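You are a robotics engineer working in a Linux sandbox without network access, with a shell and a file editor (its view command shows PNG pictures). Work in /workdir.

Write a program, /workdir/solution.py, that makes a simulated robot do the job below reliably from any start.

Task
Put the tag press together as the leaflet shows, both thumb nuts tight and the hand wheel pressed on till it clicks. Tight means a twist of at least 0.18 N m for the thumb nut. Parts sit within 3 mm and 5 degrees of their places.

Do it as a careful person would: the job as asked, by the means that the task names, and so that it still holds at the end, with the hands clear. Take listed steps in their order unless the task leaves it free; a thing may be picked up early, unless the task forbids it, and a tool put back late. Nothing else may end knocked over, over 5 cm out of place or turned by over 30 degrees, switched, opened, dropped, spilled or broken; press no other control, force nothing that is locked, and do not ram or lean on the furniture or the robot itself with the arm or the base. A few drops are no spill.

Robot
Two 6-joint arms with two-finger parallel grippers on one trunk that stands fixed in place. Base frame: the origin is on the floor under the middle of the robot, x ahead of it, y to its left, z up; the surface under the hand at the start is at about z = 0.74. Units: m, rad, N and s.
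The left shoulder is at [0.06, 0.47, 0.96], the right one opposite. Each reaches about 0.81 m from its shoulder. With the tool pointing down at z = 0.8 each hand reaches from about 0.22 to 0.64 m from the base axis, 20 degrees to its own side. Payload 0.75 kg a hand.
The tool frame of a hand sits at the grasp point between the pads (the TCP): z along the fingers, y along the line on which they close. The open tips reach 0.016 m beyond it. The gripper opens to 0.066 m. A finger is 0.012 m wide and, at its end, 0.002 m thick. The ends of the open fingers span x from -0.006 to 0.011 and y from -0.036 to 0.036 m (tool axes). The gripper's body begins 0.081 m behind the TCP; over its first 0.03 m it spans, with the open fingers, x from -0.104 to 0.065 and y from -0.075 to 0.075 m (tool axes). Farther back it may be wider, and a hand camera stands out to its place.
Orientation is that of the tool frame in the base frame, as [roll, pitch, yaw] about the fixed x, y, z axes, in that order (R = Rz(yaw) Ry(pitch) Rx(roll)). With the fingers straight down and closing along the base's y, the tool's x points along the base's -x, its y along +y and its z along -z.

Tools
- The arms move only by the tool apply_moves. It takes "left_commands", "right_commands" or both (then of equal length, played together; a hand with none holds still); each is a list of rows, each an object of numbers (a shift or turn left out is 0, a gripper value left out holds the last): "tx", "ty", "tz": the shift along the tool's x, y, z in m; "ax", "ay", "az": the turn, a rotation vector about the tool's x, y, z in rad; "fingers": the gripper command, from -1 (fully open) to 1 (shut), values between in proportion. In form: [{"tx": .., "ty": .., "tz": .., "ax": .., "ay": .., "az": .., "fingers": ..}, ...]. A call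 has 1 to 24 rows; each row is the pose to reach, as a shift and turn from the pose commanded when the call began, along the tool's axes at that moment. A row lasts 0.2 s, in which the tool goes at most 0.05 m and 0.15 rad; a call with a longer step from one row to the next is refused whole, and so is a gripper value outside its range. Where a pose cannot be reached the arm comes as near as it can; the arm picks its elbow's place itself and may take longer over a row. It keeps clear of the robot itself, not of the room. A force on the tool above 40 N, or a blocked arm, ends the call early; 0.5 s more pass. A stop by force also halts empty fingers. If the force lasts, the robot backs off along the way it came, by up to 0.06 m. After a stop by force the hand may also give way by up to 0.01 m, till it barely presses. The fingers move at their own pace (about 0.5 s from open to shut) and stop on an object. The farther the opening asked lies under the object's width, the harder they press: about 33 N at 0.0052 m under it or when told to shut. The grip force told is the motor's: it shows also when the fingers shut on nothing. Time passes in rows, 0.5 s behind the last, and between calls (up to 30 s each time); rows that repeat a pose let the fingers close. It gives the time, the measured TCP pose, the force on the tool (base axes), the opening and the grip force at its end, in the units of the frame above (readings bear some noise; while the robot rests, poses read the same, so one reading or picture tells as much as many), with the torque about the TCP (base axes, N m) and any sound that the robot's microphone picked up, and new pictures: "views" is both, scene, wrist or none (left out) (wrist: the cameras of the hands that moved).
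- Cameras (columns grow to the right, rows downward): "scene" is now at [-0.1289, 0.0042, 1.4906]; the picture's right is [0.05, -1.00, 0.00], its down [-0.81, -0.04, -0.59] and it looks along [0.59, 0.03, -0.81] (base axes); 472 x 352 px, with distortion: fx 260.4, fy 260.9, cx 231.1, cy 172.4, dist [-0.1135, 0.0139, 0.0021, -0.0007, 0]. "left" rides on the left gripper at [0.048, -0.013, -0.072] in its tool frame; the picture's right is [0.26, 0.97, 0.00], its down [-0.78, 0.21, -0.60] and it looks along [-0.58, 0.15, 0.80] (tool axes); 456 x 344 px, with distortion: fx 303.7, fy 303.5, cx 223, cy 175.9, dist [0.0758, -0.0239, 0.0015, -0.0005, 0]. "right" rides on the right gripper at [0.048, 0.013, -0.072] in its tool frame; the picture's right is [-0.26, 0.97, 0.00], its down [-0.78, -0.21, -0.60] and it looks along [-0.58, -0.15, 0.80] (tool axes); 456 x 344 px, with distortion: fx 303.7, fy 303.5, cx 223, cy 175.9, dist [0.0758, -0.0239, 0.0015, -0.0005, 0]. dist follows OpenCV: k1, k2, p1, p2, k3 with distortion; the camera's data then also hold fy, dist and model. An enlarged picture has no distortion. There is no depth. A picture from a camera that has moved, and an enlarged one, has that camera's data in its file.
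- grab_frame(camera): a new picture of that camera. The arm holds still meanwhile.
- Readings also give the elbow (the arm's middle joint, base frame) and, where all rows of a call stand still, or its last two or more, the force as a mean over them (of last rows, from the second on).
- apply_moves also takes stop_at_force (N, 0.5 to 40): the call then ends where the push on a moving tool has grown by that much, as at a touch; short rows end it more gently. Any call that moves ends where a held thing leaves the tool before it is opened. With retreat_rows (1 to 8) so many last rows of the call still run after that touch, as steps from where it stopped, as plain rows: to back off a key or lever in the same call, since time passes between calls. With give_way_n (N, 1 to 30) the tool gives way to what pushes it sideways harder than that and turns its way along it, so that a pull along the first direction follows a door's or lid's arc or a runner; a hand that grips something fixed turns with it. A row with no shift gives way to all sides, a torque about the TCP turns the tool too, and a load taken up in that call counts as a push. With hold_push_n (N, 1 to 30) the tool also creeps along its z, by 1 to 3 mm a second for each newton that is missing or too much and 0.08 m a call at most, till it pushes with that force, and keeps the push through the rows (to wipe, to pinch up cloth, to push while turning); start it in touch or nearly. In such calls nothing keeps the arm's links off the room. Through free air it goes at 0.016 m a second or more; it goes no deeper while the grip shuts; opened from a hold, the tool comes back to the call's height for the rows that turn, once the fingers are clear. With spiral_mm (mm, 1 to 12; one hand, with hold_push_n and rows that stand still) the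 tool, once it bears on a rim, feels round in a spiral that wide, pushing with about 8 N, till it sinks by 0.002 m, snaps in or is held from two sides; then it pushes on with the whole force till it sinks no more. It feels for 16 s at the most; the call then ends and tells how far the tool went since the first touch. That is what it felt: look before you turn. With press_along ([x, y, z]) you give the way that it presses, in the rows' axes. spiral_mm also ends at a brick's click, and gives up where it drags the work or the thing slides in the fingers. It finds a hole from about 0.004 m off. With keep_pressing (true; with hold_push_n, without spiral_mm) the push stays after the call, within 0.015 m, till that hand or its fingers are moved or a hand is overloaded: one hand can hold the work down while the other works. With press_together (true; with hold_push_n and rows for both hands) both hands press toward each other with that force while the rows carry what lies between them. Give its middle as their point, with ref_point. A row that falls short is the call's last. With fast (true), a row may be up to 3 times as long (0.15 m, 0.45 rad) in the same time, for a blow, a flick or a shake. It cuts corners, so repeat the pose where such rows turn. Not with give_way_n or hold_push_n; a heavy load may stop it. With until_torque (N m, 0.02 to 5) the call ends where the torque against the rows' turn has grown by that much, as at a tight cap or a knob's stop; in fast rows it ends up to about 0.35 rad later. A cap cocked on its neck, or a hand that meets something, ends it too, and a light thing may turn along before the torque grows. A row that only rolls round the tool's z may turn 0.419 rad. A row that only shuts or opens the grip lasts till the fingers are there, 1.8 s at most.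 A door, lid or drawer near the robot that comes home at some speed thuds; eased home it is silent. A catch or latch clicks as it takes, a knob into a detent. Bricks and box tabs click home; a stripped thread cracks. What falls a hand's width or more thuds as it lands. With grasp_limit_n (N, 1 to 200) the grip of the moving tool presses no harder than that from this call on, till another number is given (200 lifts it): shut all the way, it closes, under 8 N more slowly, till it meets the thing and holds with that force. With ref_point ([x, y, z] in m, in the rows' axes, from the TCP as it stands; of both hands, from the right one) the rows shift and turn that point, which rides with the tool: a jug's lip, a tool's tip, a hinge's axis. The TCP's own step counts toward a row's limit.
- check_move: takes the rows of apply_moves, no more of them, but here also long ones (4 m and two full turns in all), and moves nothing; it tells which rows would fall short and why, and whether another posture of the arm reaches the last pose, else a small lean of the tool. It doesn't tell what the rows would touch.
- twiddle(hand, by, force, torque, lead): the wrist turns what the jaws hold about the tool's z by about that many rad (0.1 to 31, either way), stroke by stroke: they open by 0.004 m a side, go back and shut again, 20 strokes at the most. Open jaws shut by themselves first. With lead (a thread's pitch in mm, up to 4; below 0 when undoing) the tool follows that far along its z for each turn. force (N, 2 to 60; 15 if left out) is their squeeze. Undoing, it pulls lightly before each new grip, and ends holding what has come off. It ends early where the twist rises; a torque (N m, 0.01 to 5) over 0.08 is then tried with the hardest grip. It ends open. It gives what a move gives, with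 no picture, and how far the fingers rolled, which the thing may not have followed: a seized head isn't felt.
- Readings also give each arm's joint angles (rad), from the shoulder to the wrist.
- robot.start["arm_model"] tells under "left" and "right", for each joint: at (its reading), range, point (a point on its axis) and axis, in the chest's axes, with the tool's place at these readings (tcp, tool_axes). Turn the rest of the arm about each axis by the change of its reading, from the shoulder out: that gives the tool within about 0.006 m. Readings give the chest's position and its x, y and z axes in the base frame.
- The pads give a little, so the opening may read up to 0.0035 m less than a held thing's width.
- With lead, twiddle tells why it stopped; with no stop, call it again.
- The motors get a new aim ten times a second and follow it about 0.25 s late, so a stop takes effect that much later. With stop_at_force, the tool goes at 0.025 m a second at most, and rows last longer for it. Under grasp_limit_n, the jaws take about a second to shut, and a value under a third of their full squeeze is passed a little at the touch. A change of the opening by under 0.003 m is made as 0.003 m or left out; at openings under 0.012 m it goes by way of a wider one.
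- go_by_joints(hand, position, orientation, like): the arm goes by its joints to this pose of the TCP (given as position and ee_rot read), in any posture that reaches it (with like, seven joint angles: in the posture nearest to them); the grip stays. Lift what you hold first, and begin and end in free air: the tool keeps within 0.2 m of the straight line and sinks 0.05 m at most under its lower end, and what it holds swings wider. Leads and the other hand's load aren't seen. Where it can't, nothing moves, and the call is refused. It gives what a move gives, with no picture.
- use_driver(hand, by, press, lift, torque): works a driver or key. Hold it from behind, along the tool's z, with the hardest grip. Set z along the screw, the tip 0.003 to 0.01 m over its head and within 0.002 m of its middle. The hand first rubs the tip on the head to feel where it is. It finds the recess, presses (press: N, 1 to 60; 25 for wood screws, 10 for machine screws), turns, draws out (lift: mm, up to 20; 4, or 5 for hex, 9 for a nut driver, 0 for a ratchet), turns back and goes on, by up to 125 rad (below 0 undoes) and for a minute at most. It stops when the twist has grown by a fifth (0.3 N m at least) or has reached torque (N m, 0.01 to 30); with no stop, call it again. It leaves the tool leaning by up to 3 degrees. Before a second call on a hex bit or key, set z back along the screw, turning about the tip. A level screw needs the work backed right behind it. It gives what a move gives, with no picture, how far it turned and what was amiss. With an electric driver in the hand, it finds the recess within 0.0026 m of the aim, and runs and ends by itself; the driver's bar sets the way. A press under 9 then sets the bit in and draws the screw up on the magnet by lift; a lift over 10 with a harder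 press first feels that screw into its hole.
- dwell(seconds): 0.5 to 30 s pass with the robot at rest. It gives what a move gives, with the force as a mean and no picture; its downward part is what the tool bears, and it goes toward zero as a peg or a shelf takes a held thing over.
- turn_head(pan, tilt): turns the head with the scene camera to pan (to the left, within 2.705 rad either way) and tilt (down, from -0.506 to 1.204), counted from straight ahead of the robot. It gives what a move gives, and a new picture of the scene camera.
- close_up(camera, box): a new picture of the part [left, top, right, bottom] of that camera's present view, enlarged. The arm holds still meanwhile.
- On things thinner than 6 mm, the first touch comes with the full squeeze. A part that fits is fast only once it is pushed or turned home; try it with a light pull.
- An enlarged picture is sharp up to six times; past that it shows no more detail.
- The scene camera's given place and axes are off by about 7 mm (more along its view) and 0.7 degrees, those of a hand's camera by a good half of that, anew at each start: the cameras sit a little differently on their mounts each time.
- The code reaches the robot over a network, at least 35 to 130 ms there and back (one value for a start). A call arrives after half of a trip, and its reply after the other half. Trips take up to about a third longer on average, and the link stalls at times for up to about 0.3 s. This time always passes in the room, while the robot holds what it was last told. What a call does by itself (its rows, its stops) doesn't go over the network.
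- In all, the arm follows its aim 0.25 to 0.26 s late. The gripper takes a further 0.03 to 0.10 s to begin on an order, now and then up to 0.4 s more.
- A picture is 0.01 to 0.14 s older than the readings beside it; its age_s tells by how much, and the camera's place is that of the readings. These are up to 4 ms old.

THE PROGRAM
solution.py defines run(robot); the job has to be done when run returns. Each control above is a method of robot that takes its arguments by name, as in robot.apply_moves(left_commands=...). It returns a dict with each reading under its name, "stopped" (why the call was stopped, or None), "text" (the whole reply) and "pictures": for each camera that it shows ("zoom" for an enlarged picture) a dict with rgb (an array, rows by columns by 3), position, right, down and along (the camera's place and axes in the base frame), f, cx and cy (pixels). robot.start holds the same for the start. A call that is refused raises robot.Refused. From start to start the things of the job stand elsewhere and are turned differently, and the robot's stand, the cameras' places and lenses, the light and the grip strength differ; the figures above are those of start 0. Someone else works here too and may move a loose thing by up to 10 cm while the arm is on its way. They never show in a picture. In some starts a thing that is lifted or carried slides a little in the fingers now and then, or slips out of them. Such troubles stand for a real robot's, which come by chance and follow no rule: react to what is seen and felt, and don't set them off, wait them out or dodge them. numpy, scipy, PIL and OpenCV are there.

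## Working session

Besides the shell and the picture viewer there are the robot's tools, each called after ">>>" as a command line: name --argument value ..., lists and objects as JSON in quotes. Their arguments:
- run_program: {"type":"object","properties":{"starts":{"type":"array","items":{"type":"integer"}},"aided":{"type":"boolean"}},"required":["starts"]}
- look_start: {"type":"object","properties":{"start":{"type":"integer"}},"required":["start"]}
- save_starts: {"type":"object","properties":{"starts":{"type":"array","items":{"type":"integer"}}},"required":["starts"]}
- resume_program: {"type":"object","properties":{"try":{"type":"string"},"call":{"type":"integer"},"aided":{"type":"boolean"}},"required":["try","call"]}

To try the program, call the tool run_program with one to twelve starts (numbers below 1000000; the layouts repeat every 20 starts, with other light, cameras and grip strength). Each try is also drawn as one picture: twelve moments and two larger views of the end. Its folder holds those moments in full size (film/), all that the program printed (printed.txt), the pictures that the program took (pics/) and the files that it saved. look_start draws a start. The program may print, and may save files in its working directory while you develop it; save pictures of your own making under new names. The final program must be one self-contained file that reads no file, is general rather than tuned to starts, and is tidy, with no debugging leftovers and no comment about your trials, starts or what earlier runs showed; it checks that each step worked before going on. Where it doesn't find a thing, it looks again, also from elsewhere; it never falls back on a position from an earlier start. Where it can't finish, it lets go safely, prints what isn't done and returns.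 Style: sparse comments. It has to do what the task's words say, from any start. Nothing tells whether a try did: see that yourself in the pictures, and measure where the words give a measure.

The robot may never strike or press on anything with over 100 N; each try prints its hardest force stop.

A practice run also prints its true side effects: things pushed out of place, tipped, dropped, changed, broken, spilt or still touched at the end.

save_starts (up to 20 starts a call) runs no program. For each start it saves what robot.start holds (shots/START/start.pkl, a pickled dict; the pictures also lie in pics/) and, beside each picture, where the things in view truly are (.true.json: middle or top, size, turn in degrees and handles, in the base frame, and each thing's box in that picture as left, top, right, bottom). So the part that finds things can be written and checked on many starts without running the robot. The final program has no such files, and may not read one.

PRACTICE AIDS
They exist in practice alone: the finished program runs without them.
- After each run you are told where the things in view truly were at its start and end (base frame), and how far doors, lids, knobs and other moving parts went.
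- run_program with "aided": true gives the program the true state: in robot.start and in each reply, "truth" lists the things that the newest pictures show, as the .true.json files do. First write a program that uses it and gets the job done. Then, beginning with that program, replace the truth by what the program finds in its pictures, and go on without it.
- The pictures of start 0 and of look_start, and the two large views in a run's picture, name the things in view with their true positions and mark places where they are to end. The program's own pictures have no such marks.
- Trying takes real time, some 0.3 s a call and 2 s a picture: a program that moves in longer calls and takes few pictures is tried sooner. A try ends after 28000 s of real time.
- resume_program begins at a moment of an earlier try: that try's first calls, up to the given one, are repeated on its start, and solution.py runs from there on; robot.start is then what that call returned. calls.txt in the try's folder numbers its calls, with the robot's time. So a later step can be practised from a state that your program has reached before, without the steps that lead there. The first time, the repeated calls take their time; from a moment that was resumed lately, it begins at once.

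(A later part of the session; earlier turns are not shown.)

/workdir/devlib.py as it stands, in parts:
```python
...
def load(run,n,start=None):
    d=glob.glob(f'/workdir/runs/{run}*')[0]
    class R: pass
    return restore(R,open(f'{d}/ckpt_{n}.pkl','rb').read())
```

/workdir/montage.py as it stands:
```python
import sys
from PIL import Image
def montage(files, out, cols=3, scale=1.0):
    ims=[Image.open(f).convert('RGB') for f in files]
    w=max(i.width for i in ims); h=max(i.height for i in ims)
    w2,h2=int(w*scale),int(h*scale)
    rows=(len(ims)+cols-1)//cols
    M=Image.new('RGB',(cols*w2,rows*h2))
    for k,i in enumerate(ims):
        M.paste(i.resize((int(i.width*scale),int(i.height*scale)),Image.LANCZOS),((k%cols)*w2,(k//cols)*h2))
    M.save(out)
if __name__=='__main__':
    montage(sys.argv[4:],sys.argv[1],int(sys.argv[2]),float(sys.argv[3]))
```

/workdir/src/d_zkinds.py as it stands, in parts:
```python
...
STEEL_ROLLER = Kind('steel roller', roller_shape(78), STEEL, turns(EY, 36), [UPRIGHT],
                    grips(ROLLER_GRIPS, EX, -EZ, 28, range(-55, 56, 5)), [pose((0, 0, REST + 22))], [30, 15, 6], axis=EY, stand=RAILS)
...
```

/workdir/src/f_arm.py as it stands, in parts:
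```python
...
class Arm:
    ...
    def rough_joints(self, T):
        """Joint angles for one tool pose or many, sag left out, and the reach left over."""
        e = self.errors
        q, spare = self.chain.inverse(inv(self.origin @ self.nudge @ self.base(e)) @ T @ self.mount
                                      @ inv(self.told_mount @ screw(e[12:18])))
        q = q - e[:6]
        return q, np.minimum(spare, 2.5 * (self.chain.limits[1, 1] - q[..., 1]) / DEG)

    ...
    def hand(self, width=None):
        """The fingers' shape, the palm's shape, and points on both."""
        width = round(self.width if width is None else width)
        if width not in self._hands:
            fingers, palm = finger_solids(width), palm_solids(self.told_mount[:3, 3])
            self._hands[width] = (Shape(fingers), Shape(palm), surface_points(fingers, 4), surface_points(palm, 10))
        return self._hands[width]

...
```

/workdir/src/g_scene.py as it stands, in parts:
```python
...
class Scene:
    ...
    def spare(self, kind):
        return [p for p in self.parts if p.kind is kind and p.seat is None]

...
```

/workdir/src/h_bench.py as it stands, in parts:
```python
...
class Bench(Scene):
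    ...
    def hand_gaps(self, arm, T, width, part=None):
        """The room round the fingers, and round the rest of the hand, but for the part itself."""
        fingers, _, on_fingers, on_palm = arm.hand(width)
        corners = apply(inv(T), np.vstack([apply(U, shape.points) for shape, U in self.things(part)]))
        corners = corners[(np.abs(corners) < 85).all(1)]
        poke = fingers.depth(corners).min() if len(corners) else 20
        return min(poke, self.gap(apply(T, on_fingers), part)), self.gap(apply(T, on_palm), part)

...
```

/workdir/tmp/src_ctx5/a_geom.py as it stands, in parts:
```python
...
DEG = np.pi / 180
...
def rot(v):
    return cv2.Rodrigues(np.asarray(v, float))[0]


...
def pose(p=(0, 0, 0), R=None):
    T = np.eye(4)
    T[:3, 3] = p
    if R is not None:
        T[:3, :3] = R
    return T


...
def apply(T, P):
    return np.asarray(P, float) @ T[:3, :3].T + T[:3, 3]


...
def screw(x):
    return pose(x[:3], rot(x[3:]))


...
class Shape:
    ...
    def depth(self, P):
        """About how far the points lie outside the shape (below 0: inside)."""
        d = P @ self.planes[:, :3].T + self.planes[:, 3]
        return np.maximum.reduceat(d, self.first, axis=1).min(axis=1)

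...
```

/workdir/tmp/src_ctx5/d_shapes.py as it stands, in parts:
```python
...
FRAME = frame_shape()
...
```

View /workdir/runs/027_start20/film.png

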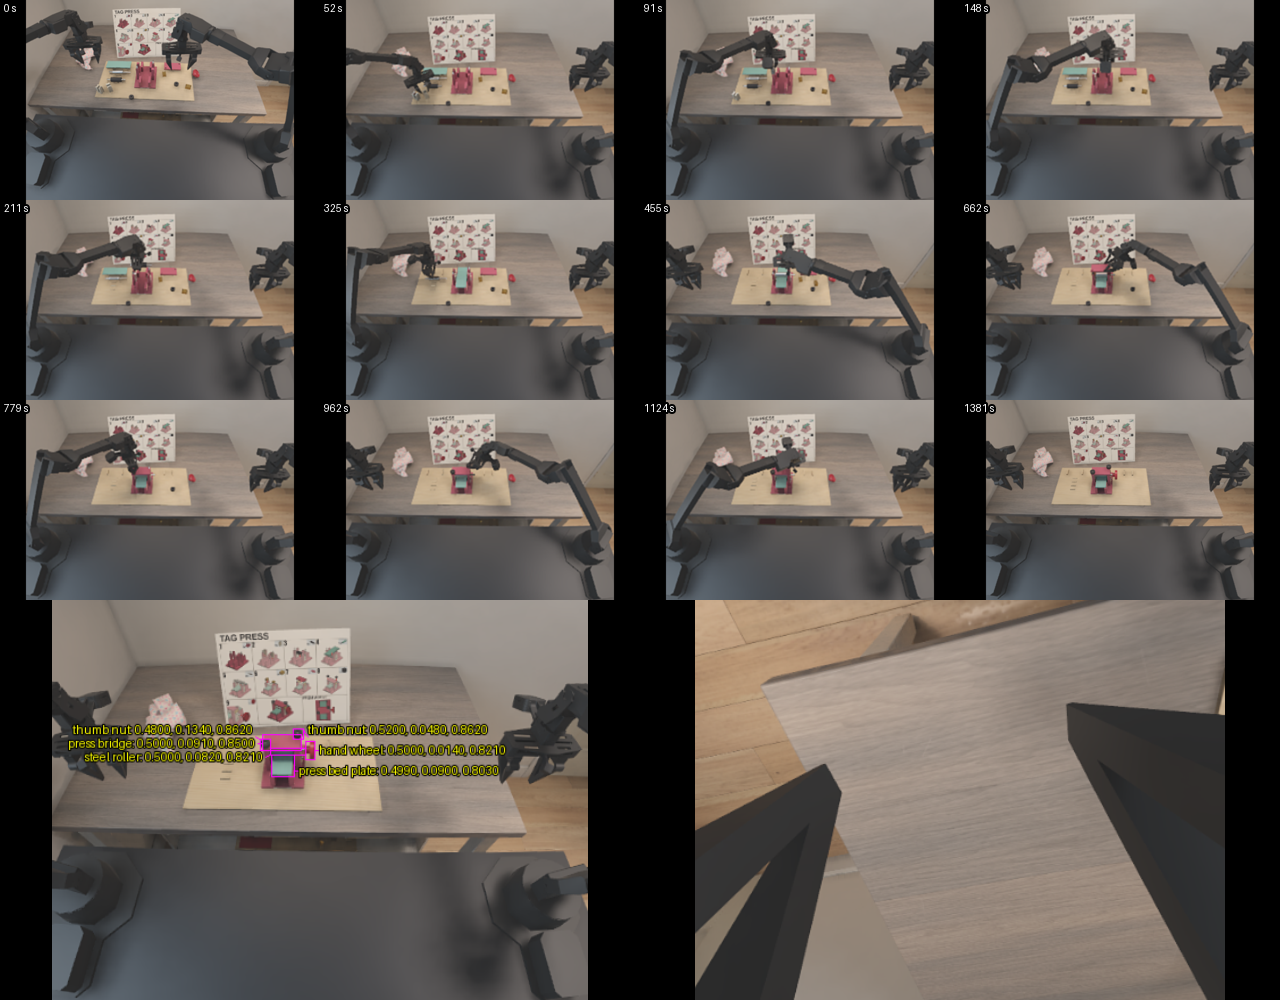

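```bash
cd /workdir && awk '/CHECKPOINT 171/,/CHECKPOINT 297/' runs/027_start20/notes.txt | grep -v "feed\|approach" | cut -c1-150 | head -90
```

```text
CHECKPOINT 171 t 292.40 cpu 34.28 02:22:35
===== a steel roller is not in its place
PLAN steel roller left 2.77 1 seat [ 0.  0. 75.] grip [   0.      2.9    10.5   127.28 -127.28    0.  ] tool [  25.45  178.28   23.61 -126.08  128.4  
travel left [  25.01  153.3    78.57 -126.08  128.4     0.11] height 120
track 0.57 1497 [ 0.44 -0.2  -0.    0.    0.   -0.09]
  locate 0.36 243 other 0.36 245 True
  [s060_locate] 0.33 244 [-0.8 -0.7  0.8  0.1 -0.   1.1]
TROUBLE the steel roller is not where it was seen 
travel left [-232.07  326.47  254.23    4.97 -179.12    3.96] height 0
track 0.57 1497 [ 0.43 -0.2  -0.    0.    0.   -0.08]
survey bridge 0.86 282 [  88.78 -160.2    13.53   -0.11   -0.3    -0.04] taken
survey bridge 0.10 252 [ 145.65 -161.43   14.67   -5.11    3.28  177.95] 
survey hand wheel 0.61 452 [  29.82 -304.59   20.09   43.87   -0.47   -9.37] taken
survey brass block 0.69 384 [ -66.44 -249.47    8.79   -0.23   -0.18   75.86] taken
survey brass block 0.60 294 [  23.02 -109.17    9.56   -0.97   -0.08    8.1 ] taken
survey thumb nut 0.75 181 [ -50.4  -181.35    7.42   -0.07   -0.03    6.66] taken
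survey thumb nut 0.58 178 [-152.62   68.16    7.26    0.55   -0.65   -2.27] taken
survey thumb nut 0.22 110 [  17.74 -289.44    6.28   49.37    2.07   27.86] 
survey steel roller 0.35 288 [ 26.16 175.42  12.85  -0.29  -0.13  -0.24] taken
survey steel roller 0.18 286 [122.62 401.08   8.42  -2.16  -2.23  93.92] 
  [s061_survey] 
  [s062_survey] 
  [s063_survey] 
CHECKPOINT 184 t 309.80 cpu 42.10 02:22:58
===== a steel roller is not in its place
PLAN steel roller left 2.88 1 seat [ 0.  0. 75.] grip [   0.      2.9    10.5   127.28 -127.28    0.  ] tool [  26.15  178.38   23.34  126.93 -127.46 
travel left [  25.92  153.75   78.46  126.93 -127.46    0.46] height 0
track 0.57 1497 [ 0.44 -0.19 -0.    0.    0.   -0.09]
  locate 0.41 245 other 0.40 246 True
  [s064_locate] 0.38 245 [-1.9 -0.4  0.9  0.4  0.1  0.3]
travel left [  24.27  177.85   52.28 -127.32  127.1     0.14] height 0
  [s065_locate] 0.37 205 [ 0.2  1.1 -0.3 -0.4 -0.   0.2]
GRASP steel roller miss [ 0.98  0.41 -1.05  0.08  0.06  0.16] after [ 0.88 -0.08 -0.93  0.08 -0.06  0.05] width 27.60 28 33.00
  [s066_hold] 0.43 0.44 194 [-0.1  0.1  0.3  0.   0.3 -0. ]
sight_near 172.50 [ -0.25  -6.08 -34.47   0.     0.     0.  ]
travel left [  -1.92    1.89  171.59 -121.86  121.87  -10.23] height 100
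  [s067_sight] 0.50 317 [-0.4  0.3 -1.1  0.1 -0.  -0.1]
travel left [  -1.92    1.89  136.59 -121.86  121.87  -10.23] height 140
  [s068_hold] 0.54 0.54 194 [ 0.3  0.  -0.4 -0.   0.4  0.1]
  [s069_sight] 0.41 305 [-0.  -0.3 -0.5 -0.1 -0.1 -0. ]
  [s070_hold] 0.55 0.56 195 [-0.1  0.  -0.4  0.   0.8  0.3]
  [s071_sight] 0.43 270 [-0.6  0.1  0.4  0.1  0.3  0.1]
  home 1 0.03 [0.82 0.66] aimed [0. 0.]
  [s072_hold] 0.54 0.54 194 [ 0.2 -0.1 -0.3 -0.   0.6 -0. ]
  [s073_sight] 0.45 289 [ 0.1  0.  -0.  -0.1  0.1 -0. ]
  home 2 0.45 [ 0.86 -1.04] aimed [0. 0.]
  [s074_hold] 0.54 0.54 199 [ 0.1 -0.  -0.1 -0.   0.6 -0. ]
  [s075_sight] 0.45 289 [-0.2 -0.1 -0.1 -0.   0.1  0.1]
  home 3 0.38 [ 0.81 -1.29] aimed [0. 0.]
  [s076_hold] 0.53 0.53 199 [ 0.   0.  -0.1 -0.   0.8 -0. ]
  [s077_sight] 0.47 289 [-0.1 -0.3  0.1 -0.1  0.1 -0.1]
  home 4 0.31 [ 0.65 -1.32] aimed [0. 0.]
  [s078_hold] 0.54 0.54 199 [-0.   0.  -0.  -0.   0.7 -0. ]
  [s079_sight] 0.44 292 [ 0.1 -0.   0.1 -0.1  0.1 -0. ]
  home 5 0.31 [ 0.79 -0.62] aimed [0. 0.]
  [s080_sight] 0.44 364 [ 0.5  0.2 -0.8  0.1 -0.2  0. ]
  [s081_inspect] 0.54 0.55 332 [-0.1 -0.2  0.1 -0.7  0.  -0.1]
  [s082_inspect] 0.54 0.55 332 [-0.1 -0.2  0.1 -0.7  0.  -0.1]
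CHECKPOINT 231 t 386.80 cpu 48.05 02:25:50
===== a brass block is not in its place
PLAN brass block right 7.25 1 seat [  0.  -43.   89.5] grip [ -4.89   0.    17.46   0.   125.     0.  ] tool [ -67.72 -254.19   26.26  -80.44  102.97 
travel left [-231.98  326.18  253.05    5.   -178.87    3.76] height 120
travel right [  34.38  -60.57  180.03 -145.95  -25.74  -40.06] height 0
  [s083_sight] 0.49 1028 [-8.3 13.1  6.7  1.8 -1.5 -1.1]
travel right [  -7.55 -123.88  180.73 -130.07   75.1    -5.58] height 0
  [s084_sight] 0.46 1045 [ 2.1 -2.9 -1.1 -0.1  0.2 -0.1]
travel right [-100.57  -63.92  170.12  -55.53  152.57   15.19] height 0
  [s085_sight] 0.44 721 [-0.3  1.1  1.   0.6 -0.9 -0.4]
travel right [-116.06   -5.92  184.8    26.71  151.45   49.44] height 0
  [s086_sight] 0.50 1097 [-1.5 -1.7  0.3 -0.5  0.1 -0. ]
travel right [ -34.88  -12.57  193.23 -118.41  -99.36  -70.49] height 0
  [s087_sight] 0.49 891 [ 0.1 -0.9 -0.2 -0.2  0.2 -0. ]
tips [0.69 0.65 0.62 0.68 0.72] [ 0.92 -1.94 -1.95] [0.08 0.03 0.21]
tips [0.69 0.65 0.62 0.68 0.72] [ 0.92 -1.94 -1.94] [0.08 0.03 0.21]
tips [0.69 0.65 0.62 0.68 0.72] [ 0.92 -1.94 -1.95] [0.08 0.03 0.21]
tips [0.69 0.65 0.62 0.68 0.72] [ 0.89 -1.96 -1.83] [0.05 0.05 0.26]
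tips [0.69 0.65 0.61 0.68 0.72] [ 0.89 -1.96 -1.83] [0.06 0.05 0.26]
tips [0.69 0.65 0.61 0.68 0.72] [ 0.89 -1.96 -1.83] [0.06 0.05 0.25]
  [s088_tips] 0.69
  [s089_tips] 0.65
  [s090_tips] 0.62
  [s091_tips] 0.68
  [s092_tips] 0.72
calibrated right [-0.54 -0.47  0.63  1.02  2.1  -2.48] [13.62  5.95 -0.1 ] [ 0.25  0.04 -0.35] [ 2.23 -0.27 -0.16] [ 0.06  0.01 -0.1   0.05  0.36 -0.1
travel right [ -83.44 -316.51   30.36  -80.44  102.97   41.57] height 50
track 0.57 1512 [ 0.52 -0.36 -0.    0.    0.   -0.05]
  [s093_sight] 0.48 858 [ 0.2  1.2  1.7 -1.1  0.6  0.4]
  locate 0.57 209 other 0.61 226 False
  [s094_locate] 0.57 209 [-0.5  1.8 -0.5  5.4 -1.4 -1.6]
travel right [ -79.28 -287.75   43.14  -78.4   103.5    41.13] height 0
```

```bash
cd /workdir && awk '/CHECKPOINT 201/,/CHECKPOINT 443/' runs/027_start23/notes.txt | grep -v "approach\|survey" | cut -c1-150 | head -75
```

```text
CHECKPOINT 201 t 360.30 cpu 52.09 02:23:49
===== a steel roller is not in its place
PLAN steel roller left 5.59 1 seat [ 0.  0. 75.] grip [   0.      6.51    7.98  110.4  -110.4    29.58] tool [  24.75  181.36   21.99  113.56 -109.97 
travel left [  24.62  186.32   81.66  113.56 -109.97   28.3 ] height 165
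track 0.56 1593 [ 0.13 -0.2   0.    0.   -0.   -0.  ]
  locate 0.40 201 other 0.40 201 True
  [s074_locate] 0.40 201 [-0.3 -0.6 -1.8 -1.3  0.2 -1.3]
travel left [  24.69  194.67   45.43  111.31 -110.17   28.86] height 0
  [s075_locate] 0.43 162 [-0.3 -0.3  0.5 -0.8 -0.3 -0.7]
GRASP steel roller miss [-1.21 -0.8  -0.26 -0.12 -0.17  0.16] after [-0.13 -1.4   0.1   0.16 -0.08  0.06] width 27.50 28 30.90
  [s076_hold] 0.46 0.46 171 [-0.2  0.   1.   0.1  0.1 -0.2]
sight_near 152.47 [ 38.01 -12.07 -16.12   0.     0.     0.  ]
travel left [  -2.99  -18.09  168.33  110.95 -122.38   51.53] height 120
  [s077_sight] 0.55 316 [-0.5 -0.7 -0.1 -0.2  0.1  0.2]
travel left [  -2.99    6.91  133.33  110.95 -122.38   51.53] height 140
  [s078_hold] 0.50 0.50 171 [ 0.2  0.  -0.7  0.   0.8 -0.1]
  [s079_sight] 0.52 297 [ 0.2 -0.3  0.  -0.   0.  -0.2]
    feed 34.50 False [-2.89  1.87 24.03  0.85  0.74  0.02] [-11.86  13.78  -2.7 ]
    feed 19.50 False [-2.03 -0.07 14.25  0.23  0.42 -0.  ] [ 0.82 -1.01  0.17]
    feed 10.50 False [-2.54 -0.6   5.24  0.13  0.46 -0.21] [ 0.5  -1.56  0.56]
    feed 1.50 False [-2.07 -1.15  4.88 -0.24  0.4  -0.15] [-0.28 -0.18  9.44]
    feed 1.50 True [-2.11 -0.91  4.78  0.2   0.33  0.  ] [-9.2   8.6   6.52]
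  [s080_hold] 0.50 0.50 170 [ 0.2  0.1 -0.2  0.1  0.  -0.1]
  [s081_sight] 0.65 236 [0.  0.3 0.4 0.3 0.  0.1]
  held up 1 4.76 [-2.32 -0.95] aimed [0. 0.]
    feed 1.50 False [-0.38 -0.19  6.94 -0.25  0.01  0.23] [-7.19  6.42  3.01]
    feed 1.50 True [-0.89 -0.78  6.02  0.02 -0.12 -0.02] [-2.02  1.19  9.24]
  held up 2 6.02 [-0.89 -0.78] aimed [0. 0.]
    feed 10.50 False [-0.54  1.05  7.15  0.48  0.41 -0.15] [-2.34  1.69  0.32]
    feed 1.50 False [ 0.1  -0.99  6.41 -0.25 -0.04 -0.02] [ 0.61 -1.86  7.94]
    feed 1.50 True [ 0.13 -0.91  6.46 -0.09 -0.3   0.07] [-0.19 -1.04  8.1 ]
  held up 3 6.46 [ 0.13 -0.91] aimed [0.5  0.25]
    feed 10.50 False [ 0.78  1.02 11.37 -0.15 -0.28  0.19] [ 3.44 -4.11  2.62]
    feed 1.50 False [ 0.45 -0.85  6.47  0.07  0.03  0.04] [-11.38  11.35   2.58]
    feed 1.50 True [ 0.59 -0.91  6.74 -0.39 -0.16 -0.07] [ 5.31 -7.5  10.72]
  [s082_hold] 0.44 0.44 167 [-0.  -0.1 -0.1 -0.2 -3.3  0.3]
  [s083_sight] 0.67 280 [ 0.   0.4  0.1  0.1  0.1 -0.1]
  held up 4 6.82 [ 0.41 -1.12] aimed [0.5  0.75]
    feed 10.50 False [-1.17  0.28 11.22  0.01 -0.03 -0.06] [-6.05  5.61  3.36]
    feed 1.50 False [-0.41 -1.68  9.77 -0.48 -0.09 -0.08] [-9.69  8.88  4.97]
    feed 1.50 True [-0.2  -1.81  9.72 -0.49 -0.3   0.02] [ 2.06 -2.9  13.63]
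  held up 5 9.72 [-0.2  -1.81] aimed [0. 0.]
    feed 10.50 False [-1.75  0.08  9.83  0.18  0.01  0.11] [-3.47  2.85  1.81]
    feed 1.50 False [-1.71 -1.94  8.81 -0.18  0.13 -0.12] [-15.95  15.82   7.27]
    feed 1.50 True [-1.41 -2.07  8.85 -0.25 -0.11 -0.16] [-0.35 -0.47 14.26]
  held up 6 8.85 [-1.41 -2.07] aimed [0.   0.25]
    feed 19.50 False [ 0.65  2.46 15.76  0.49 -0.02  0.06] [-3.6   3.97 -0.69]
    feed 10.50 False [-0.27 -0.75 10.34 -0.14 -0.14 -0.1 ] [-7.91  7.59  3.47]
    feed 1.50 False [-0.19 -1.88  9.68 -0.35 -0.24 -0.08] [-1.69  1.64  9.55]
    feed 1.50 True [-0.22 -1.79  9.68 -0.65 -0.05  0.03] [-4.59  3.73 10.88]
  [s084_hold] 0.46 0.48 161 [-0.6  0.1  0.2 -0.2 -1.7  0.3]
  [s085_sight] 0.64 292 [ 0.3 -0.3  0.  -0.  -0.  -0. ]
  held up 7 9.26 [-0.34 -1.12] aimed [0.   0.25]
    feed 10.50 False [-1.49 -0.17 11.05 -0.07  0.31 -0.1 ] [-10.08   8.49   3.05]
    feed 1.50 False [-0.82 -1.23 10.32 -0.49  0.08 -0.09] [-7.44  7.67 10.51]
    feed 1.50 True [-0.9  -1.14 10.35 -0.22 -0.21 -0.21] [-8.16  7.88 11.4 ]
  held up 8 10.35 [-0.9  -1.14] aimed [0. 0.]
    feed 10.50 False [-0.67  0.7  11.62 -0.11  0.01  0.05] [ 2.82 -4.21  2.29]
    feed 1.50 False [-0.9  -1.2  10.28 -0.18  0.14 -0.11] [-14.72  14.6    7.61]
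    feed 1.50 True [-0.79 -1.4  10.27 -0.12  0.12 -0.16] [-10.2    9.37  13.04]
  held up 9 10.27 [-0.79 -1.4 ] aimed [0.25 0.25]
    feed 10.50 False [-1.65  1.63 12.1   0.19  0.02 -0.  ] [-2.23  1.01  2.97]
    feed 1.50 False [-1.23 -1.12 10.39 -0.44  0.22 -0.12] [-14.12  13.13   8.  ]
    feed 1.50 True [-1.01 -1.21 10.29 -0.16 -0.02 -0.31] [-12.19  12.28  12.96]
  [s086_hold] 0.48 0.49 160 [ 0.3 -0.1 -0.3 -0.1 -1.5  0.1]
  [s087_sight] 0.62 288 [ 0.4 -0.  -0.1  0.1  0.  -0.1]
  held up 10 10.80 [-1.45 -1.14] aimed [0.25 0.25]
track 0.41 1599 [ 1.34 -0.72  0.    0.   -0.   -0.28]
sight_near 152.47 [ 14.32 -35.47 -19.67   0.     0.     0.  ]
travel left [  22.54    7.26  166.72  106.72 -118.63   56.1 ] height 140
  [s088_sight] 0.52 360 [-1.5  0.8 -0.2  0.  -0.1  0.6]
travel left [  -2.46    7.26  131.72  106.72 -118.63   56.1 ] height 140
  [s089_hold] 0.54 0.54 160 [-0.1  0.   0.2  0.1  0.6 -0.1]
  [s090_sight] 0.56 351 [-0.1 -0.2  0.2 -0.1 -0.1 -0. ]
    feed 25.50 False [ 0.27  0.64 21.29  0.01  0.49  0.16] [-4.01  4.4  -0.04]
```

```bash
cd /workdir && awk '/CHECKPOINT 201/,/CHECKPOINT 443/' runs/027_start23/notes.txt | grep -v "approach\|survey\|feed" | cut -c1-130 | sed -n '40,130p' | grep -v "sight\]\|travel"; python3 montage.py tmp/a.png 3 0.7 runs/027_start23/s07[68]_* runs/027_start23/s08[0246]_* runs/027_start20/s060* runs/027_start20/s065* runs/027_start20/s062*
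```

```text
  [s089_hold] 0.54 0.54 160 [-0.1  0.   0.2  0.1  0.6 -0.1]
  held up 11 12.40 [ 0.43 -1.36] aimed [0.25 0.25]
  held up 12 11.58 [-0.69 -1.31] aimed [0.25 0.5 ]
  [s091_hold] 0.51 0.52 158 [ 0.1 -0.  -0.3 -0.2 -2.   0.3]
  held up 13 12.11 [-1.57 -1.13] aimed [0.25 0.5 ]
  held up 14 13.66 [-1.14 -1.41] aimed [0. 0.]
  held up 15 13.20 [-1.33 -1.59] aimed [0.   0.25]
  [s093_hold] 0.55 0.54 155 [ 0.  -0.  -0.1  0.  -1.  -0. ]
  held up 16 13.91 [-1.46 -0.85] aimed [0.25 0.25]
  held up 17 14.53 [-1.88 -1.7 ] aimed [0.5 0. ]
  held up 18 13.77 [-2.1  -1.88] aimed [0.5 0. ]
  [s095_hold] 0.53 0.52 155 [-0.1  0.   0.   0.  -0.2 -0. ]
  held up 19 13.61 [-2.13 -2.2 ] aimed [0.5 0. ]
  held up 20 14.01 [-2.77 -2.11] aimed [0.5 0. ]
track 0.40 1594 [ 0.11  0.39  0.   -0.   -0.    0.22]
sight_near 152.47 [ 15.21 -35.47 -18.98   0.     0.     0.  ]
  [s098_hold] 0.57 0.56 157 [-0.1  0.   0.1  0.2  0.6 -0.2]
  held up 21 12.95 [-1.03 -3.75] aimed [0.5 0. ]
  [s100_hold] 0.53 0.52 157 [ 0.  -0.  -0.1 -0.1 -0.5  0.1]
  held up 22 14.75 [ 0.19 -1.77] aimed [0.5  0.25]
  held up 23 14.99 [-0.54 -1.18] aimed [0.25 0.5 ]
  held up 24 14.66 [-1.38 -1.34] aimed [0.25 0.5 ]
  [s102_hold] 0.53 0.52 157 [-0.  -0.   0.   0.   0.1 -0. ]
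  held up 25 13.81 [-2.53 -2.43] aimed [0.5 0.5]
  held up 26 13.76 [-1.62 -3.26] aimed [0.5 0.5]
  held up 27 13.47 [-2.1  -2.71] aimed [0.5 0.5]
  [s104_hold] 0.55 0.55 156 [-0.   0.  -0.   0.  -0.2 -0. ]
  held up 28 13.41 [-1.77 -2.98] aimed [0.5 0.5]
  held up 29 13.48 [-2.2  -2.88] aimed [0.25 0.5 ]
  held up 30 13.54 [-1.96 -2.79] aimed [0.25 0.5 ]
track 0.40 1596 [ 0.37  1.04  0.   -0.   -0.    0.17]
sight_near 152.47 [ 15.1  -35.48 -19.06   0.     0.     0.  ]
  [s107_hold] 0.58 0.58 158 [-0.   0.   0.1  0.1  0.6 -0.2]
TROUBLE the steel roller does not go in 
  [s109_hold] 0.57 0.58 159 [-0.1  0.   0.2  0.   0.6 -0.1]
  [s110_hold] 0.67 0.67 160 [-0.2  0.1  1.  -0.1 -0.   0.1]
track 0.52 1609 [-0.29 -0.24  0.   -0.   -0.   -0.3 ]
CHECKPOINT 386 t 757.40 cpu 80.17 02:38:22
===== a steel roller is not in its place
PLAN steel roller right 2.64 1 seat [ 0.  0. 75.] grip [   0.     -3.59   10.22 -124.72 -124.72   -5.45] tool [-124.65   -4.77   2
track 0.33 1613 [-0.37 -0.12  0.   -0.    0.   -0.43]
  locate 0.47 250 other 0.47 250 True
  [s114_locate] 0.47 250 [ 1.4 -1.3 -3.2 -1.2 -1.8 -0.7]
  [s115_locate] 0.45 231 [ 0.2 -0.4 -2.   0.   0.9 -0.1]
GRASP steel roller miss [ 0.19 -0.53 -1.64 -0.14 -0.02  0.14] after [ 0.29 -0.23 -1.57 -0.14 -0.14  0.12] width 27.50 28 31.50
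  [s116_hold] 0.51 0.50 209 [-0.2 -0.   0.4 -0.   1.2  0. ]
sight_near 172.50 [  2.2    6.07 -34.4    0.     0.     0.  ]
  [s118_hold] 0.54 0.63 209 [ 0.8 -0.  -0.4  0.  -0.5 -0.2]
  [s120_hold] 0.57 0.56 209 [ 0.1  0.  -0.5  0.   0.4 -0. ]
  home 1 1.03 [0.45 1.13] aimed [0. 0.]
  [s122_hold] 0.58 0.55 207 [ 0.1 -0.  -0.1  0.   0.6  0.1]
  home 2 1.17 [0.69 1.67] aimed [0. 0.]
  [s124_hold] 0.58 0.55 207 [ 0.   0.  -0.1  0.   0.7  0.1]
  home 3 1.13 [0.82 2.08] aimed [0. 0.]
  [s126_hold] 0.60 0.58 207 [ 0.   0.  -0.1 -0.   0.5  0. ]
  home 4 1.28 [0.66 0.82] aimed [0. 0.]
  [s128_hold] 0.57 0.54 207 [-0.1 -0.   0.1  0.   0.2  0. ]
  home 5 1.06 [0.8  1.37] aimed [0. 0.]
  [s130_hold] 0.60 0.58 208 [ 0.1  0.  -0.1 -0.   0.4  0.1]
  home 6 1.13 [0.59 0.57] aimed [0. 0.]
```

View /workdir/tmp/a.png

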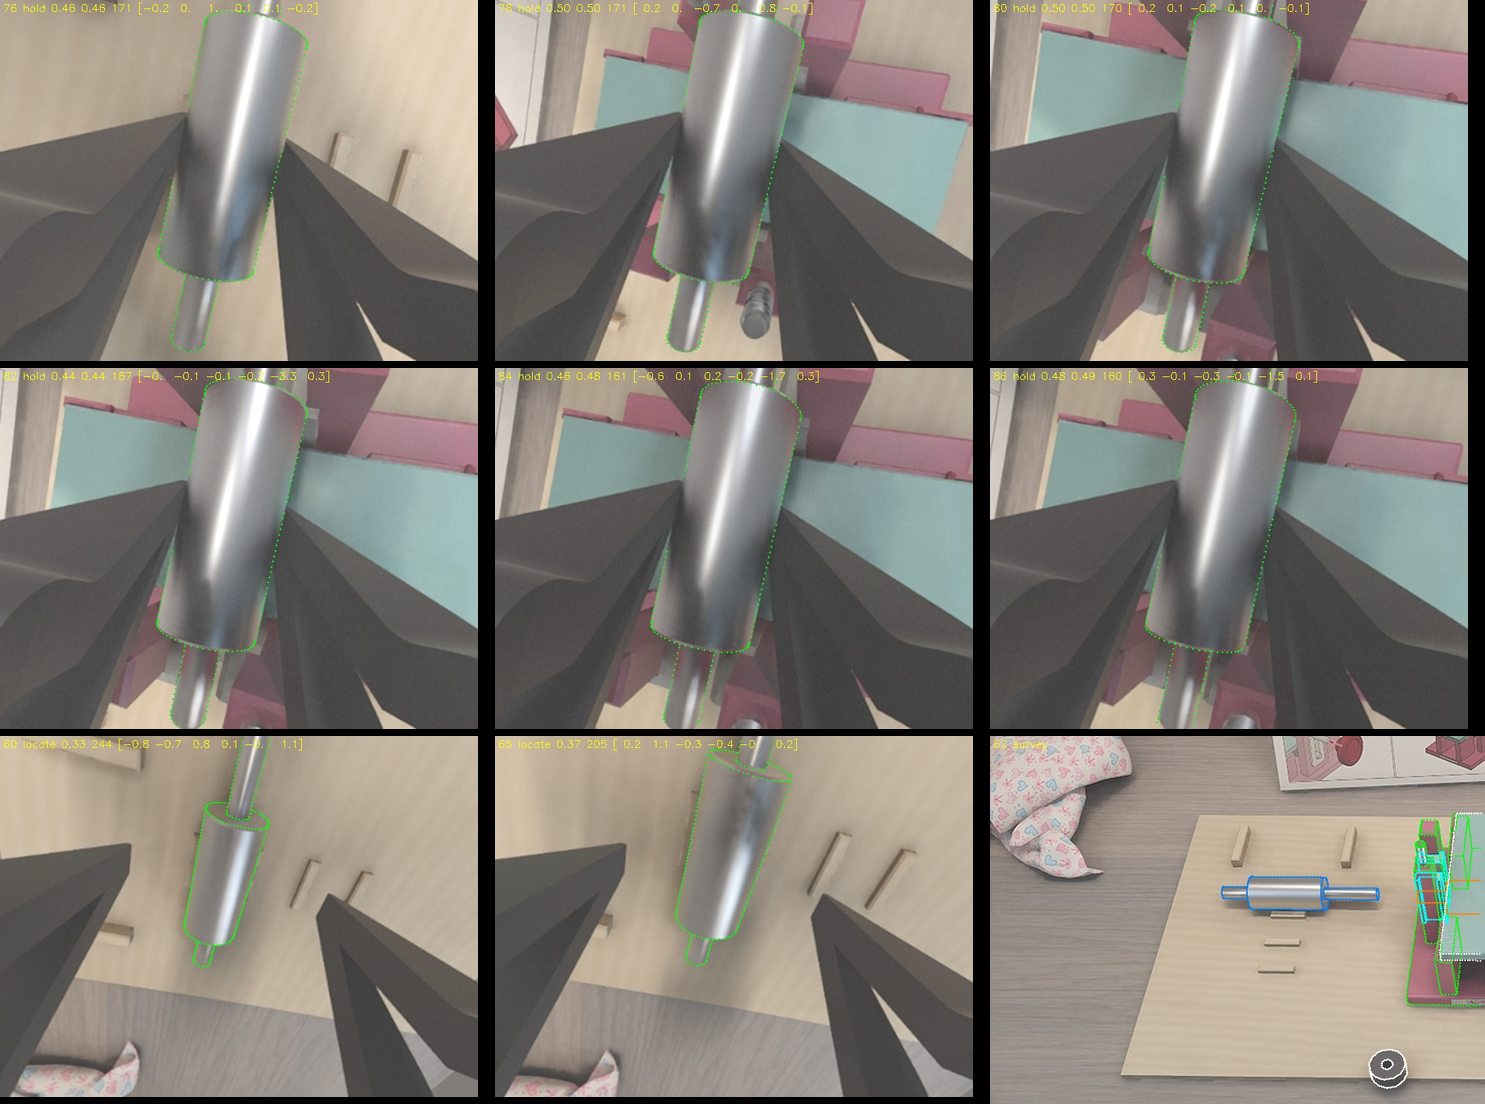

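```bash
cd /workdir && cat > t5.py <<'E'
from devlib import *
job=load('027_start23',201)
p=job.spare(STEEL_ROLLER)[0]; arm=job.arms[0]
G=screw(np.array([0,6.51,7.98,110.4*DEG,-110.4*DEG,29.58*DEG]))
for name,R in (('start',[110.95,-122.38,51.53]),('later',[106.72,-118.63,56.1])):
    H=pose((0,0,0),rot(np.array(R)*DEG)); print(name,'tilt',np.arccos(-H[2,2])/DEG,H[:3,2])
for name,T0,shorts in (('start',screw(np.r_[-2.99,6.91,133.33-50,np.array([110.95,-122.38,51.53])*DEG]),[(0,0,0),(-2.1,-1,4.8),(-.9,-.8,6),(.1,-.9,6.4)]),('later',screw(np.r_[-2.46,7.26,131.72-50,np.array([106.72,-118.63,56.1])*DEG]),[(0,0,0),(.4,-1.4,12.4),(-1.4,-1.2,10.8),(-2,-2.8,13.5)])):
    for d in shorts:
        T=pose(d)@T0
        print(name,d,np.round(job.hand_gaps(arm,T,28,p),1),np.round(job.hand_gaps(arm,T,34,p),1), 'spare',arm.rough_joints(T)[1].round(),(arm.rough_joints(T)[0]/DEG).round())
        P=apply(T,arm.hand(28)[2]); dd=FRAME.depth(P); print('    nearest',P[dd.argmin()],arm.hand(28)[2][dd.argmin()])
E
python3 t5.py; awk '/CHECKPOINT 231/,/CHECKPOINT 297/' runs/027_start20/notes.txt | cut -c1-150 | sed -n '29,62p'
```

```text
start tilt 35.32202358861698 [ 0.29 -0.5  -0.82]
later tilt 40.17671765729754 [ 0.28 -0.58 -0.76]
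start (0, 0, 0) [-1.7 18.8] [ 0.9 18.8] spare 33.0 [ 47.  57.  50.  12.  41. 121.]
    nearest [-26.32  39.3   95.46] [-18.4   17.91 -32.89]
start (-2.1, -1, 4.8) [ 0.2 20. ] [ 2.4 20. ] spare 35.0 [ 47.  56.  50.  12.  41. 121.]
    nearest [-28.42  38.3  100.26] [-18.4   17.91 -32.89]
start (-0.9, -0.8, 6) [ 0.1 20. ] [ 0.8 20. ] spare 34.0 [ 47.  56.  50.  12.  42. 121.]
    nearest [-27.22  38.5  101.46] [-18.4   17.91 -32.89]
start (0.1, -0.9, 6.4) [ 0.2 20. ] [ 0.6 20. ] spare 34.0 [ 47.  56.  49.  12.  42. 121.]
    nearest [-29.48  36.94  99.34] [-17.74  21.82 -31.06]
later (0, 0, 0) [-3.  16.5] [-0.3 16.5] spare 38.0 [ 46.  55.  56.  23.  34. 111.]
    nearest [-25.03  41.2   90.66] [-18.4   17.91 -32.89]
later (0.4, -1.4, 12.4) [ 0.1 20. ] [ 0.1 20. ] spare 40.0 [ 46.  54.  55.  22.  36. 112.]
    nearest [-27.92  38.17 100.68] [-17.74  21.82 -31.06]
later (-1.4, -1.2, 10.8) [-0.8 20. ] [-0. 20.] spare 40.0 [ 46.  54.  56.  22.  35. 112.]
    nearest [-28.7   35.29  97.17] [-16.47  21.54 -27.53]
later (-2, -2.8, 13.5) [ 2.3 20. ] [ 2.4 20. ] spare 40.0 [ 46.  54.  55.  22.  36. 113.]
    nearest [-30.32  36.77 101.78] [-17.74  21.82 -31.06]
  [s093_sight] 0.48 858 [ 0.2  1.2  1.7 -1.1  0.6  0.4]
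  locate 0.57 209 other 0.61 226 False
  [s094_locate] 0.57 209 [-0.5  1.8 -0.5  5.4 -1.4 -1.6]
travel right [ -79.28 -287.75   43.14  -78.4   103.5    41.13] height 0
  [s095_sight] 0.47 907 [ 0.4  0.   1.5  0.5 -0.3  0.3]
  [s096_locate] 0.35 269 [-2.1 -0.8  3.2  3.6 -0.7 -5.7]
  approach [-1.65  0.39 -0.21  0.11 -0.1   0.05] [-4.23 -3.13  4.79]
GRASP brass block miss [-1.65  0.39 -0.21  0.11 -0.1   0.05] after [-1.61 -0.26 -0.26  0.17 -0.09  0.05] width 19.40 20.40 32.80
  [s097_hold] 0.31 0.41 179 [ 0.6  2.   6.   1.2 14.1  0.3]
sight_near 130.26 [  6.33   0.54 -24.69   0.    22.    -0.  ]
travel right [-38.16 -45.36 155.99  -1.23 137.68   0.98] height 165
  said right ['heard: thud', 'stopped in row 22 (right hand): the held thing left the tool; the commanded pose is now the measured one']
TROUBLE the brass block slipped out of the fingers 
travel right [-233.59 -507.56  250.95    3.49 -176.73   -1.13] height 0
track 0.57 1512 [ 0.52 -0.35 -0.    0.    0.   -0.04]
survey bridge 0.86 282 [  88.88 -160.3    13.58   -0.06   -0.35   -0.02] taken
survey hand wheel 0.60 452 [  29.87 -304.58   20.05   43.75   -0.38   -9.36] taken
survey brass block 0.60 294 [  23.1  -109.34    9.56   -0.89    0.26    8.3 ] taken
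survey brass block 0.53 283 [  -3.92 -202.16    9.77   89.37    7.93    9.58] taken
survey thumb nut 0.75 183 [ -50.29 -181.42    7.41    0.01   -0.13    8.18] taken
survey thumb nut 0.59 178 [-152.56   67.98    7.35    0.47   -0.55   -2.18] taken
survey thumb nut 0.24 116 [  16.67 -289.75    6.39   48.51    3.32   27.6 ] 
  [s098_survey] 
  [s099_survey] 
  [s100_survey] 
CHECKPOINT 266 t 462.00 cpu 63.82 02:27:24
===== a brass block is not in its place
PLAN brass block right 8.63 1 seat [  0.  -43.   89.5] grip [-11.89   0.    15.96   0.   125.     0.  ] tool [  11.39 -110.8    25.58   -9.57  124.99 
travel right [ -49.2  -119.51   34.33   -9.57  124.99    3.74] height 0
track 0.56 1512 [ 0.51 -0.35 -0.    0.    0.   -0.07]
  locate 0.52 168 other 0.58 187 True
  [s101_locate] 0.58 187 [-1.3  1.7 -2.1  0.6 -0.5  0.5]
travel right [ -13.73 -112.42   41.89   -9.8   124.42    4.67] height 200
  [s102_locate] 0.53 233 [ 6.7  0.3 -0.8 -0.3 -0.1 -0.4]
```

```bash
cd /workdir && python3 montage.py tmp/a.png 3 0.8 runs/027_start20/s09[467]_* runs/027_start20/s10[1235]_*  runs/027_start20/s11[0-9]_locate* | head -3; awk '/CHECKPOINT 266/,/CHECKPOINT 355/' runs/027_start20/notes.txt | grep -E "locate|hold|GRASP|PLAN" | cut -c1-150
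```

```text
PLAN brass block right 8.63 1 seat [  0.  -43.   89.5] grip [-11.89   0.    15.96   0.   125.     0.  ] tool [  11.39 -110.8    25.58   -9.57  124.99 
  locate 0.52 168 other 0.58 187 True
  [s101_locate] 0.58 187 [-1.3  1.7 -2.1  0.6 -0.5  0.5]
  [s102_locate] 0.53 233 [ 6.7  0.3 -0.8 -0.3 -0.1 -0.4]
GRASP brass block miss [-0.11  1.19 -0.32  0.02  0.1   0.1 ] after [-0.11  0.82  0.22  0.02  0.1   0.11] width 19.60 20.40 32.80
  [s103_hold] 0.51 0.49 197 [-0.8 -0.1  2.3  0.1  0.1 -0.4]
  [s105_hold] 0.58 0.59 190 [-0.5 -0.2  1.  -0.1  0.1  0.4]
  [s106_hold] 0.27 0.31 177 [-0.4 -0.   0.2  0.1  1.7  0.5]
PLAN brass block right 8.67 2 spot [-122.   -80.     9.5] grip [  0.    11.26  10.36  97.52  97.52 -45.48] tool [  -2.12 -212.29   21.11  -92.54 -113.
  locate 0.60 213 other 0.65 238 True
  [s111_locate] 0.65 238 [-1.1  2.   1.5  1.5 -0.1  0.2]
  [s112_locate] 0.51 243 [-0.3  0.2 -1.  -0.9  1.2  0.2]
GRASP brass block miss [-0.7   1.51 -1.67 -0.12  0.15  0.15] after [ 0.02  1.69 -1.18 -0.1   0.15 -0.3 ] width 31.20 32 32.70
  [s113_hold] 0.55 0.66 155 [ 0.6 -0.   0.2  0.2  0.5  0. ]
  [s114_hold] 0.57 0.59 155 [-0.6 -0.2  1.2  0.3 -0.5  0.1]
PLAN brass block left 3.78 1 seat [ 0.  43.  89.5] grip [ -2.9   0.   18.5 180.    0.    0. ] tool [-122.    -82.9    28.    127.28  127.28    0.  ]
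  locate 0.73 305 other 0.73 305 True
  [s115_locate] 0.69 305 [-0.4  1.3  0.1 -0.1 -0.   0.3]
  [s116_locate] 0.60 273 [ 0.4 -0.1 -0.1 -0.1 -0.4 -0. ]
GRASP brass block miss [ 0.41 -0.7  -0.17  0.17  0.2  -0.02] after [ 0.22 -0.39 -0.07  0.12  0.09 -0.02] width 19.60 20.40 32.60
  [s117_hold] 0.57 0.57 217 [-0.2  0.2 -0.1 -0.1 -0.4 -0.1]
  [s119_hold] 0.62 0.61 217 [ 0.3 -0.1 -0.1  0.4  1.1  0.4]
  [s121_hold] 0.49 0.50 216 [-0.4 -0.   0.1  0.5 -1.4 -0.1]
```

View /workdir/tmp/a.png

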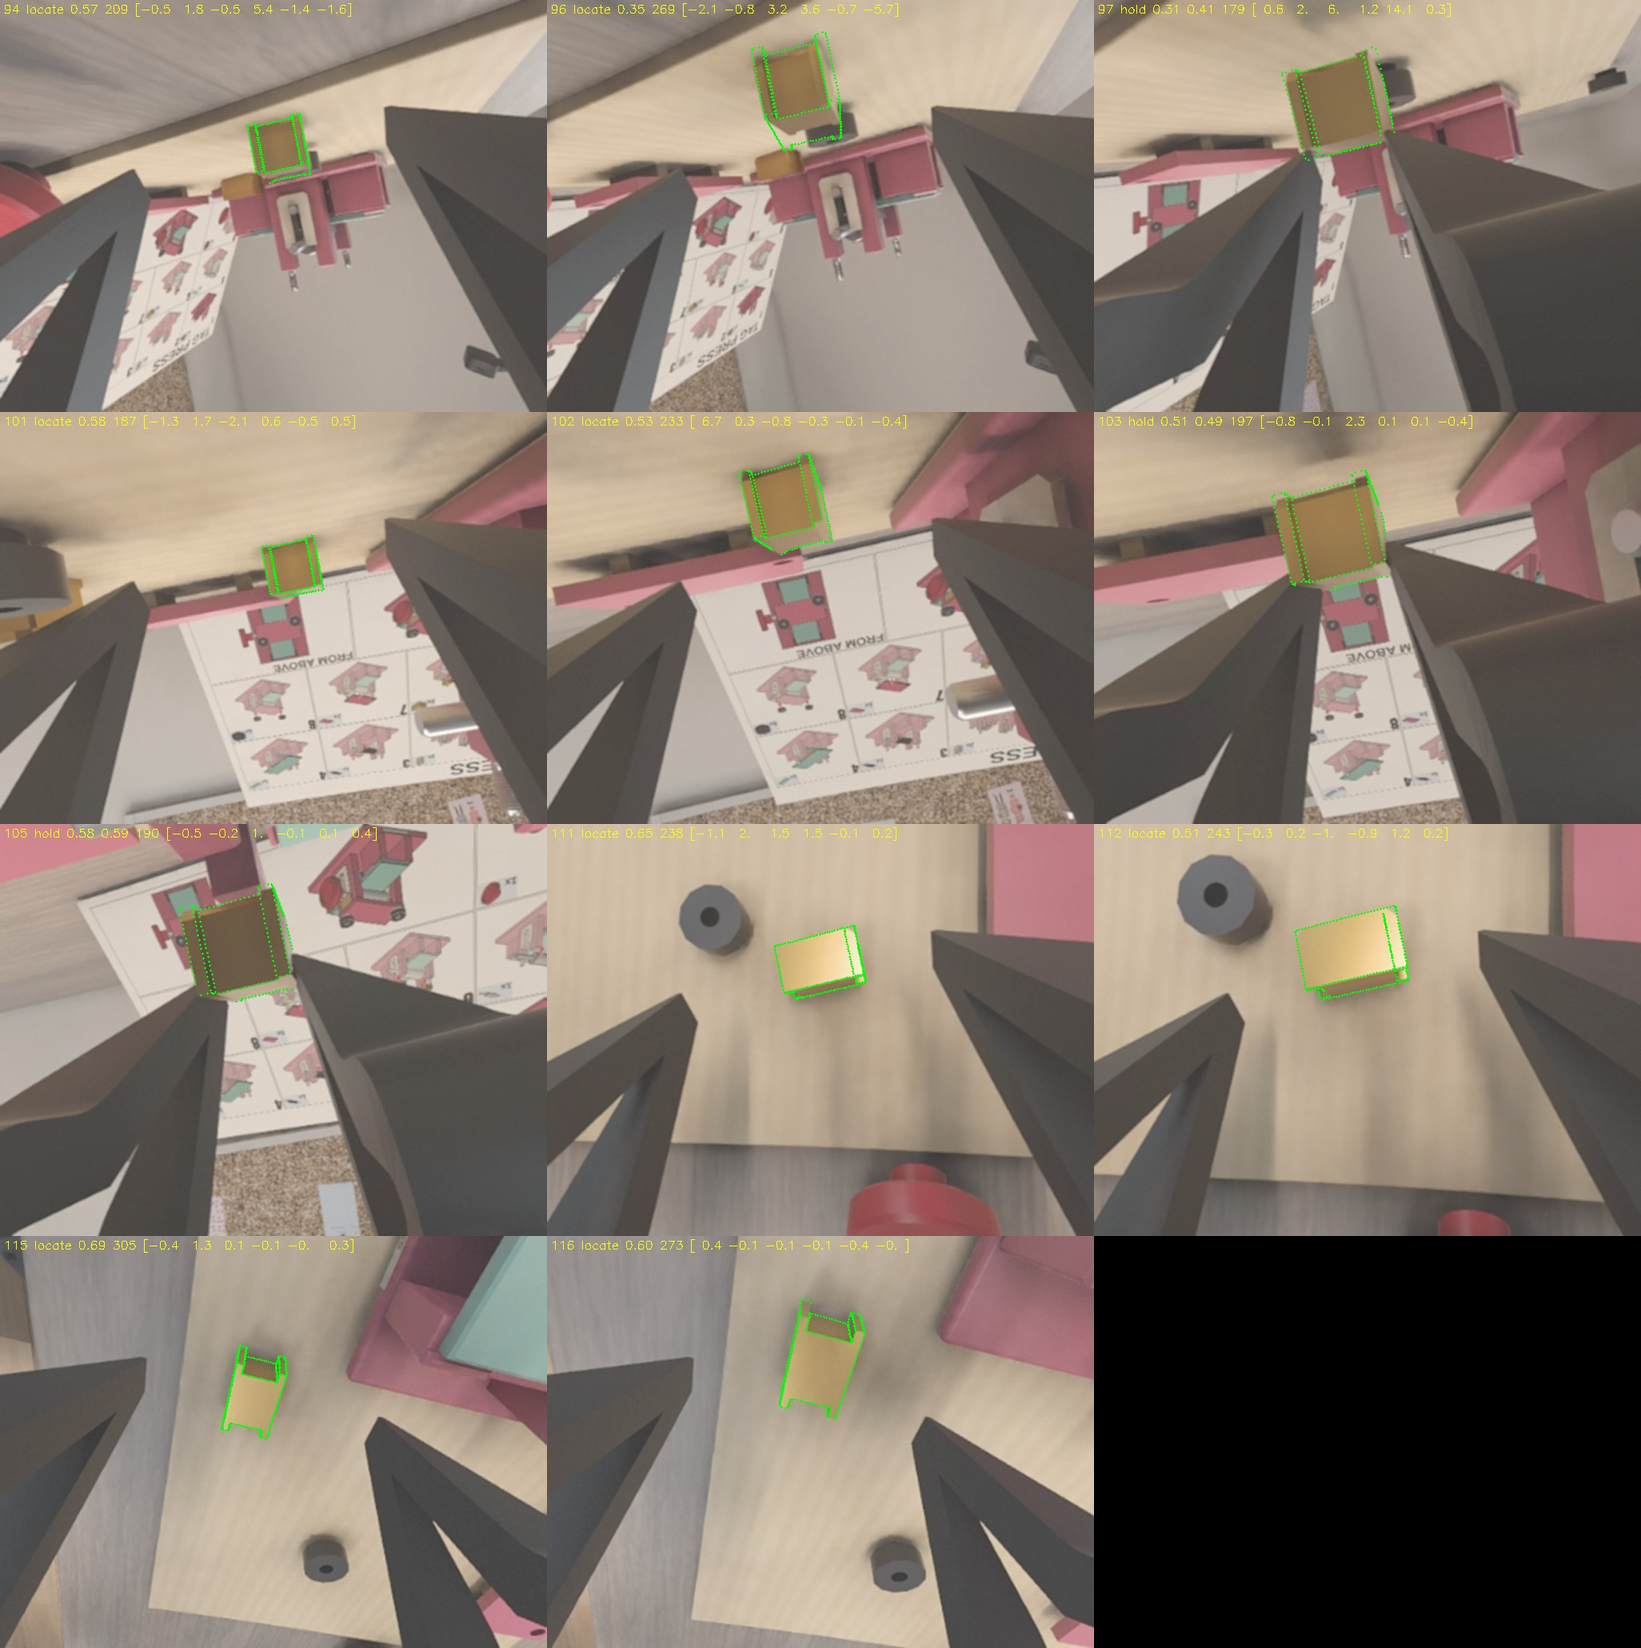

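```bash
cd /workdir && ls runs/027_start20/pics | wc -l; grep -n "grab_frame" runs/027_start20/calls.txt | awk -F: '$1>266 && $1<297' | tr '\n' ' '; ls runs/027_start20/pics | grep png | sed -n '95,125p' | tr '\n' ' '
```

```text
376
269:269 478.9 s grab_frame 272:272 487.4 s grab_frame 279:279 497.5 s grab_frame 282:282 503.7 s grab_frame 286:286 509.8 s grab_frame 291:291 516.2 s grab_frame 296:296 522.9 s grab_frame 354_right.png 357_right.png 366_zoom.png 367_left.png 369_left.png 381_left.png 384_left.png 388_left.png 395_left.png 401_left.png 402_zoom.png 405_zoom.png 406_right.png 408_right.png 415_right.png 418_right.png 421_right.png 428_right.png 433_right.png 434_zoom.png 437_zoom.png 438_left.png 440_left.png 448_left.png 450_left.png 453_left.png 457_left.png 464_left.png 469_left.png 470_zoom.png 473_left.png 
```

```bash
cd /workdir && python3 - <<'E'
import cv2,numpy as np,glob
ims=[]
for n,(x,y) in ((272,(215,75)),(279,(195,105)),(286,(195,110))):
    im=cv2.imread(glob.glob(f'runs/027_start20/pics/{n}_right.png')[0]); c=im[max(y-70,0):max(y-70,0)+140,x-70:x+70]
    ims.append(cv2.resize((255*(c/255.)**0.7).astype(np.uint8),None,fx=3.6,fy=3.6,interpolation=cv2.INTER_CUBIC))
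cv2.imwrite('tmp/a.png',np.hstack(ims))
E
```

```text
Traceback (most recent call last):
  File "<stdin>", line 4, in <module>
IndexError: list index out of range
```

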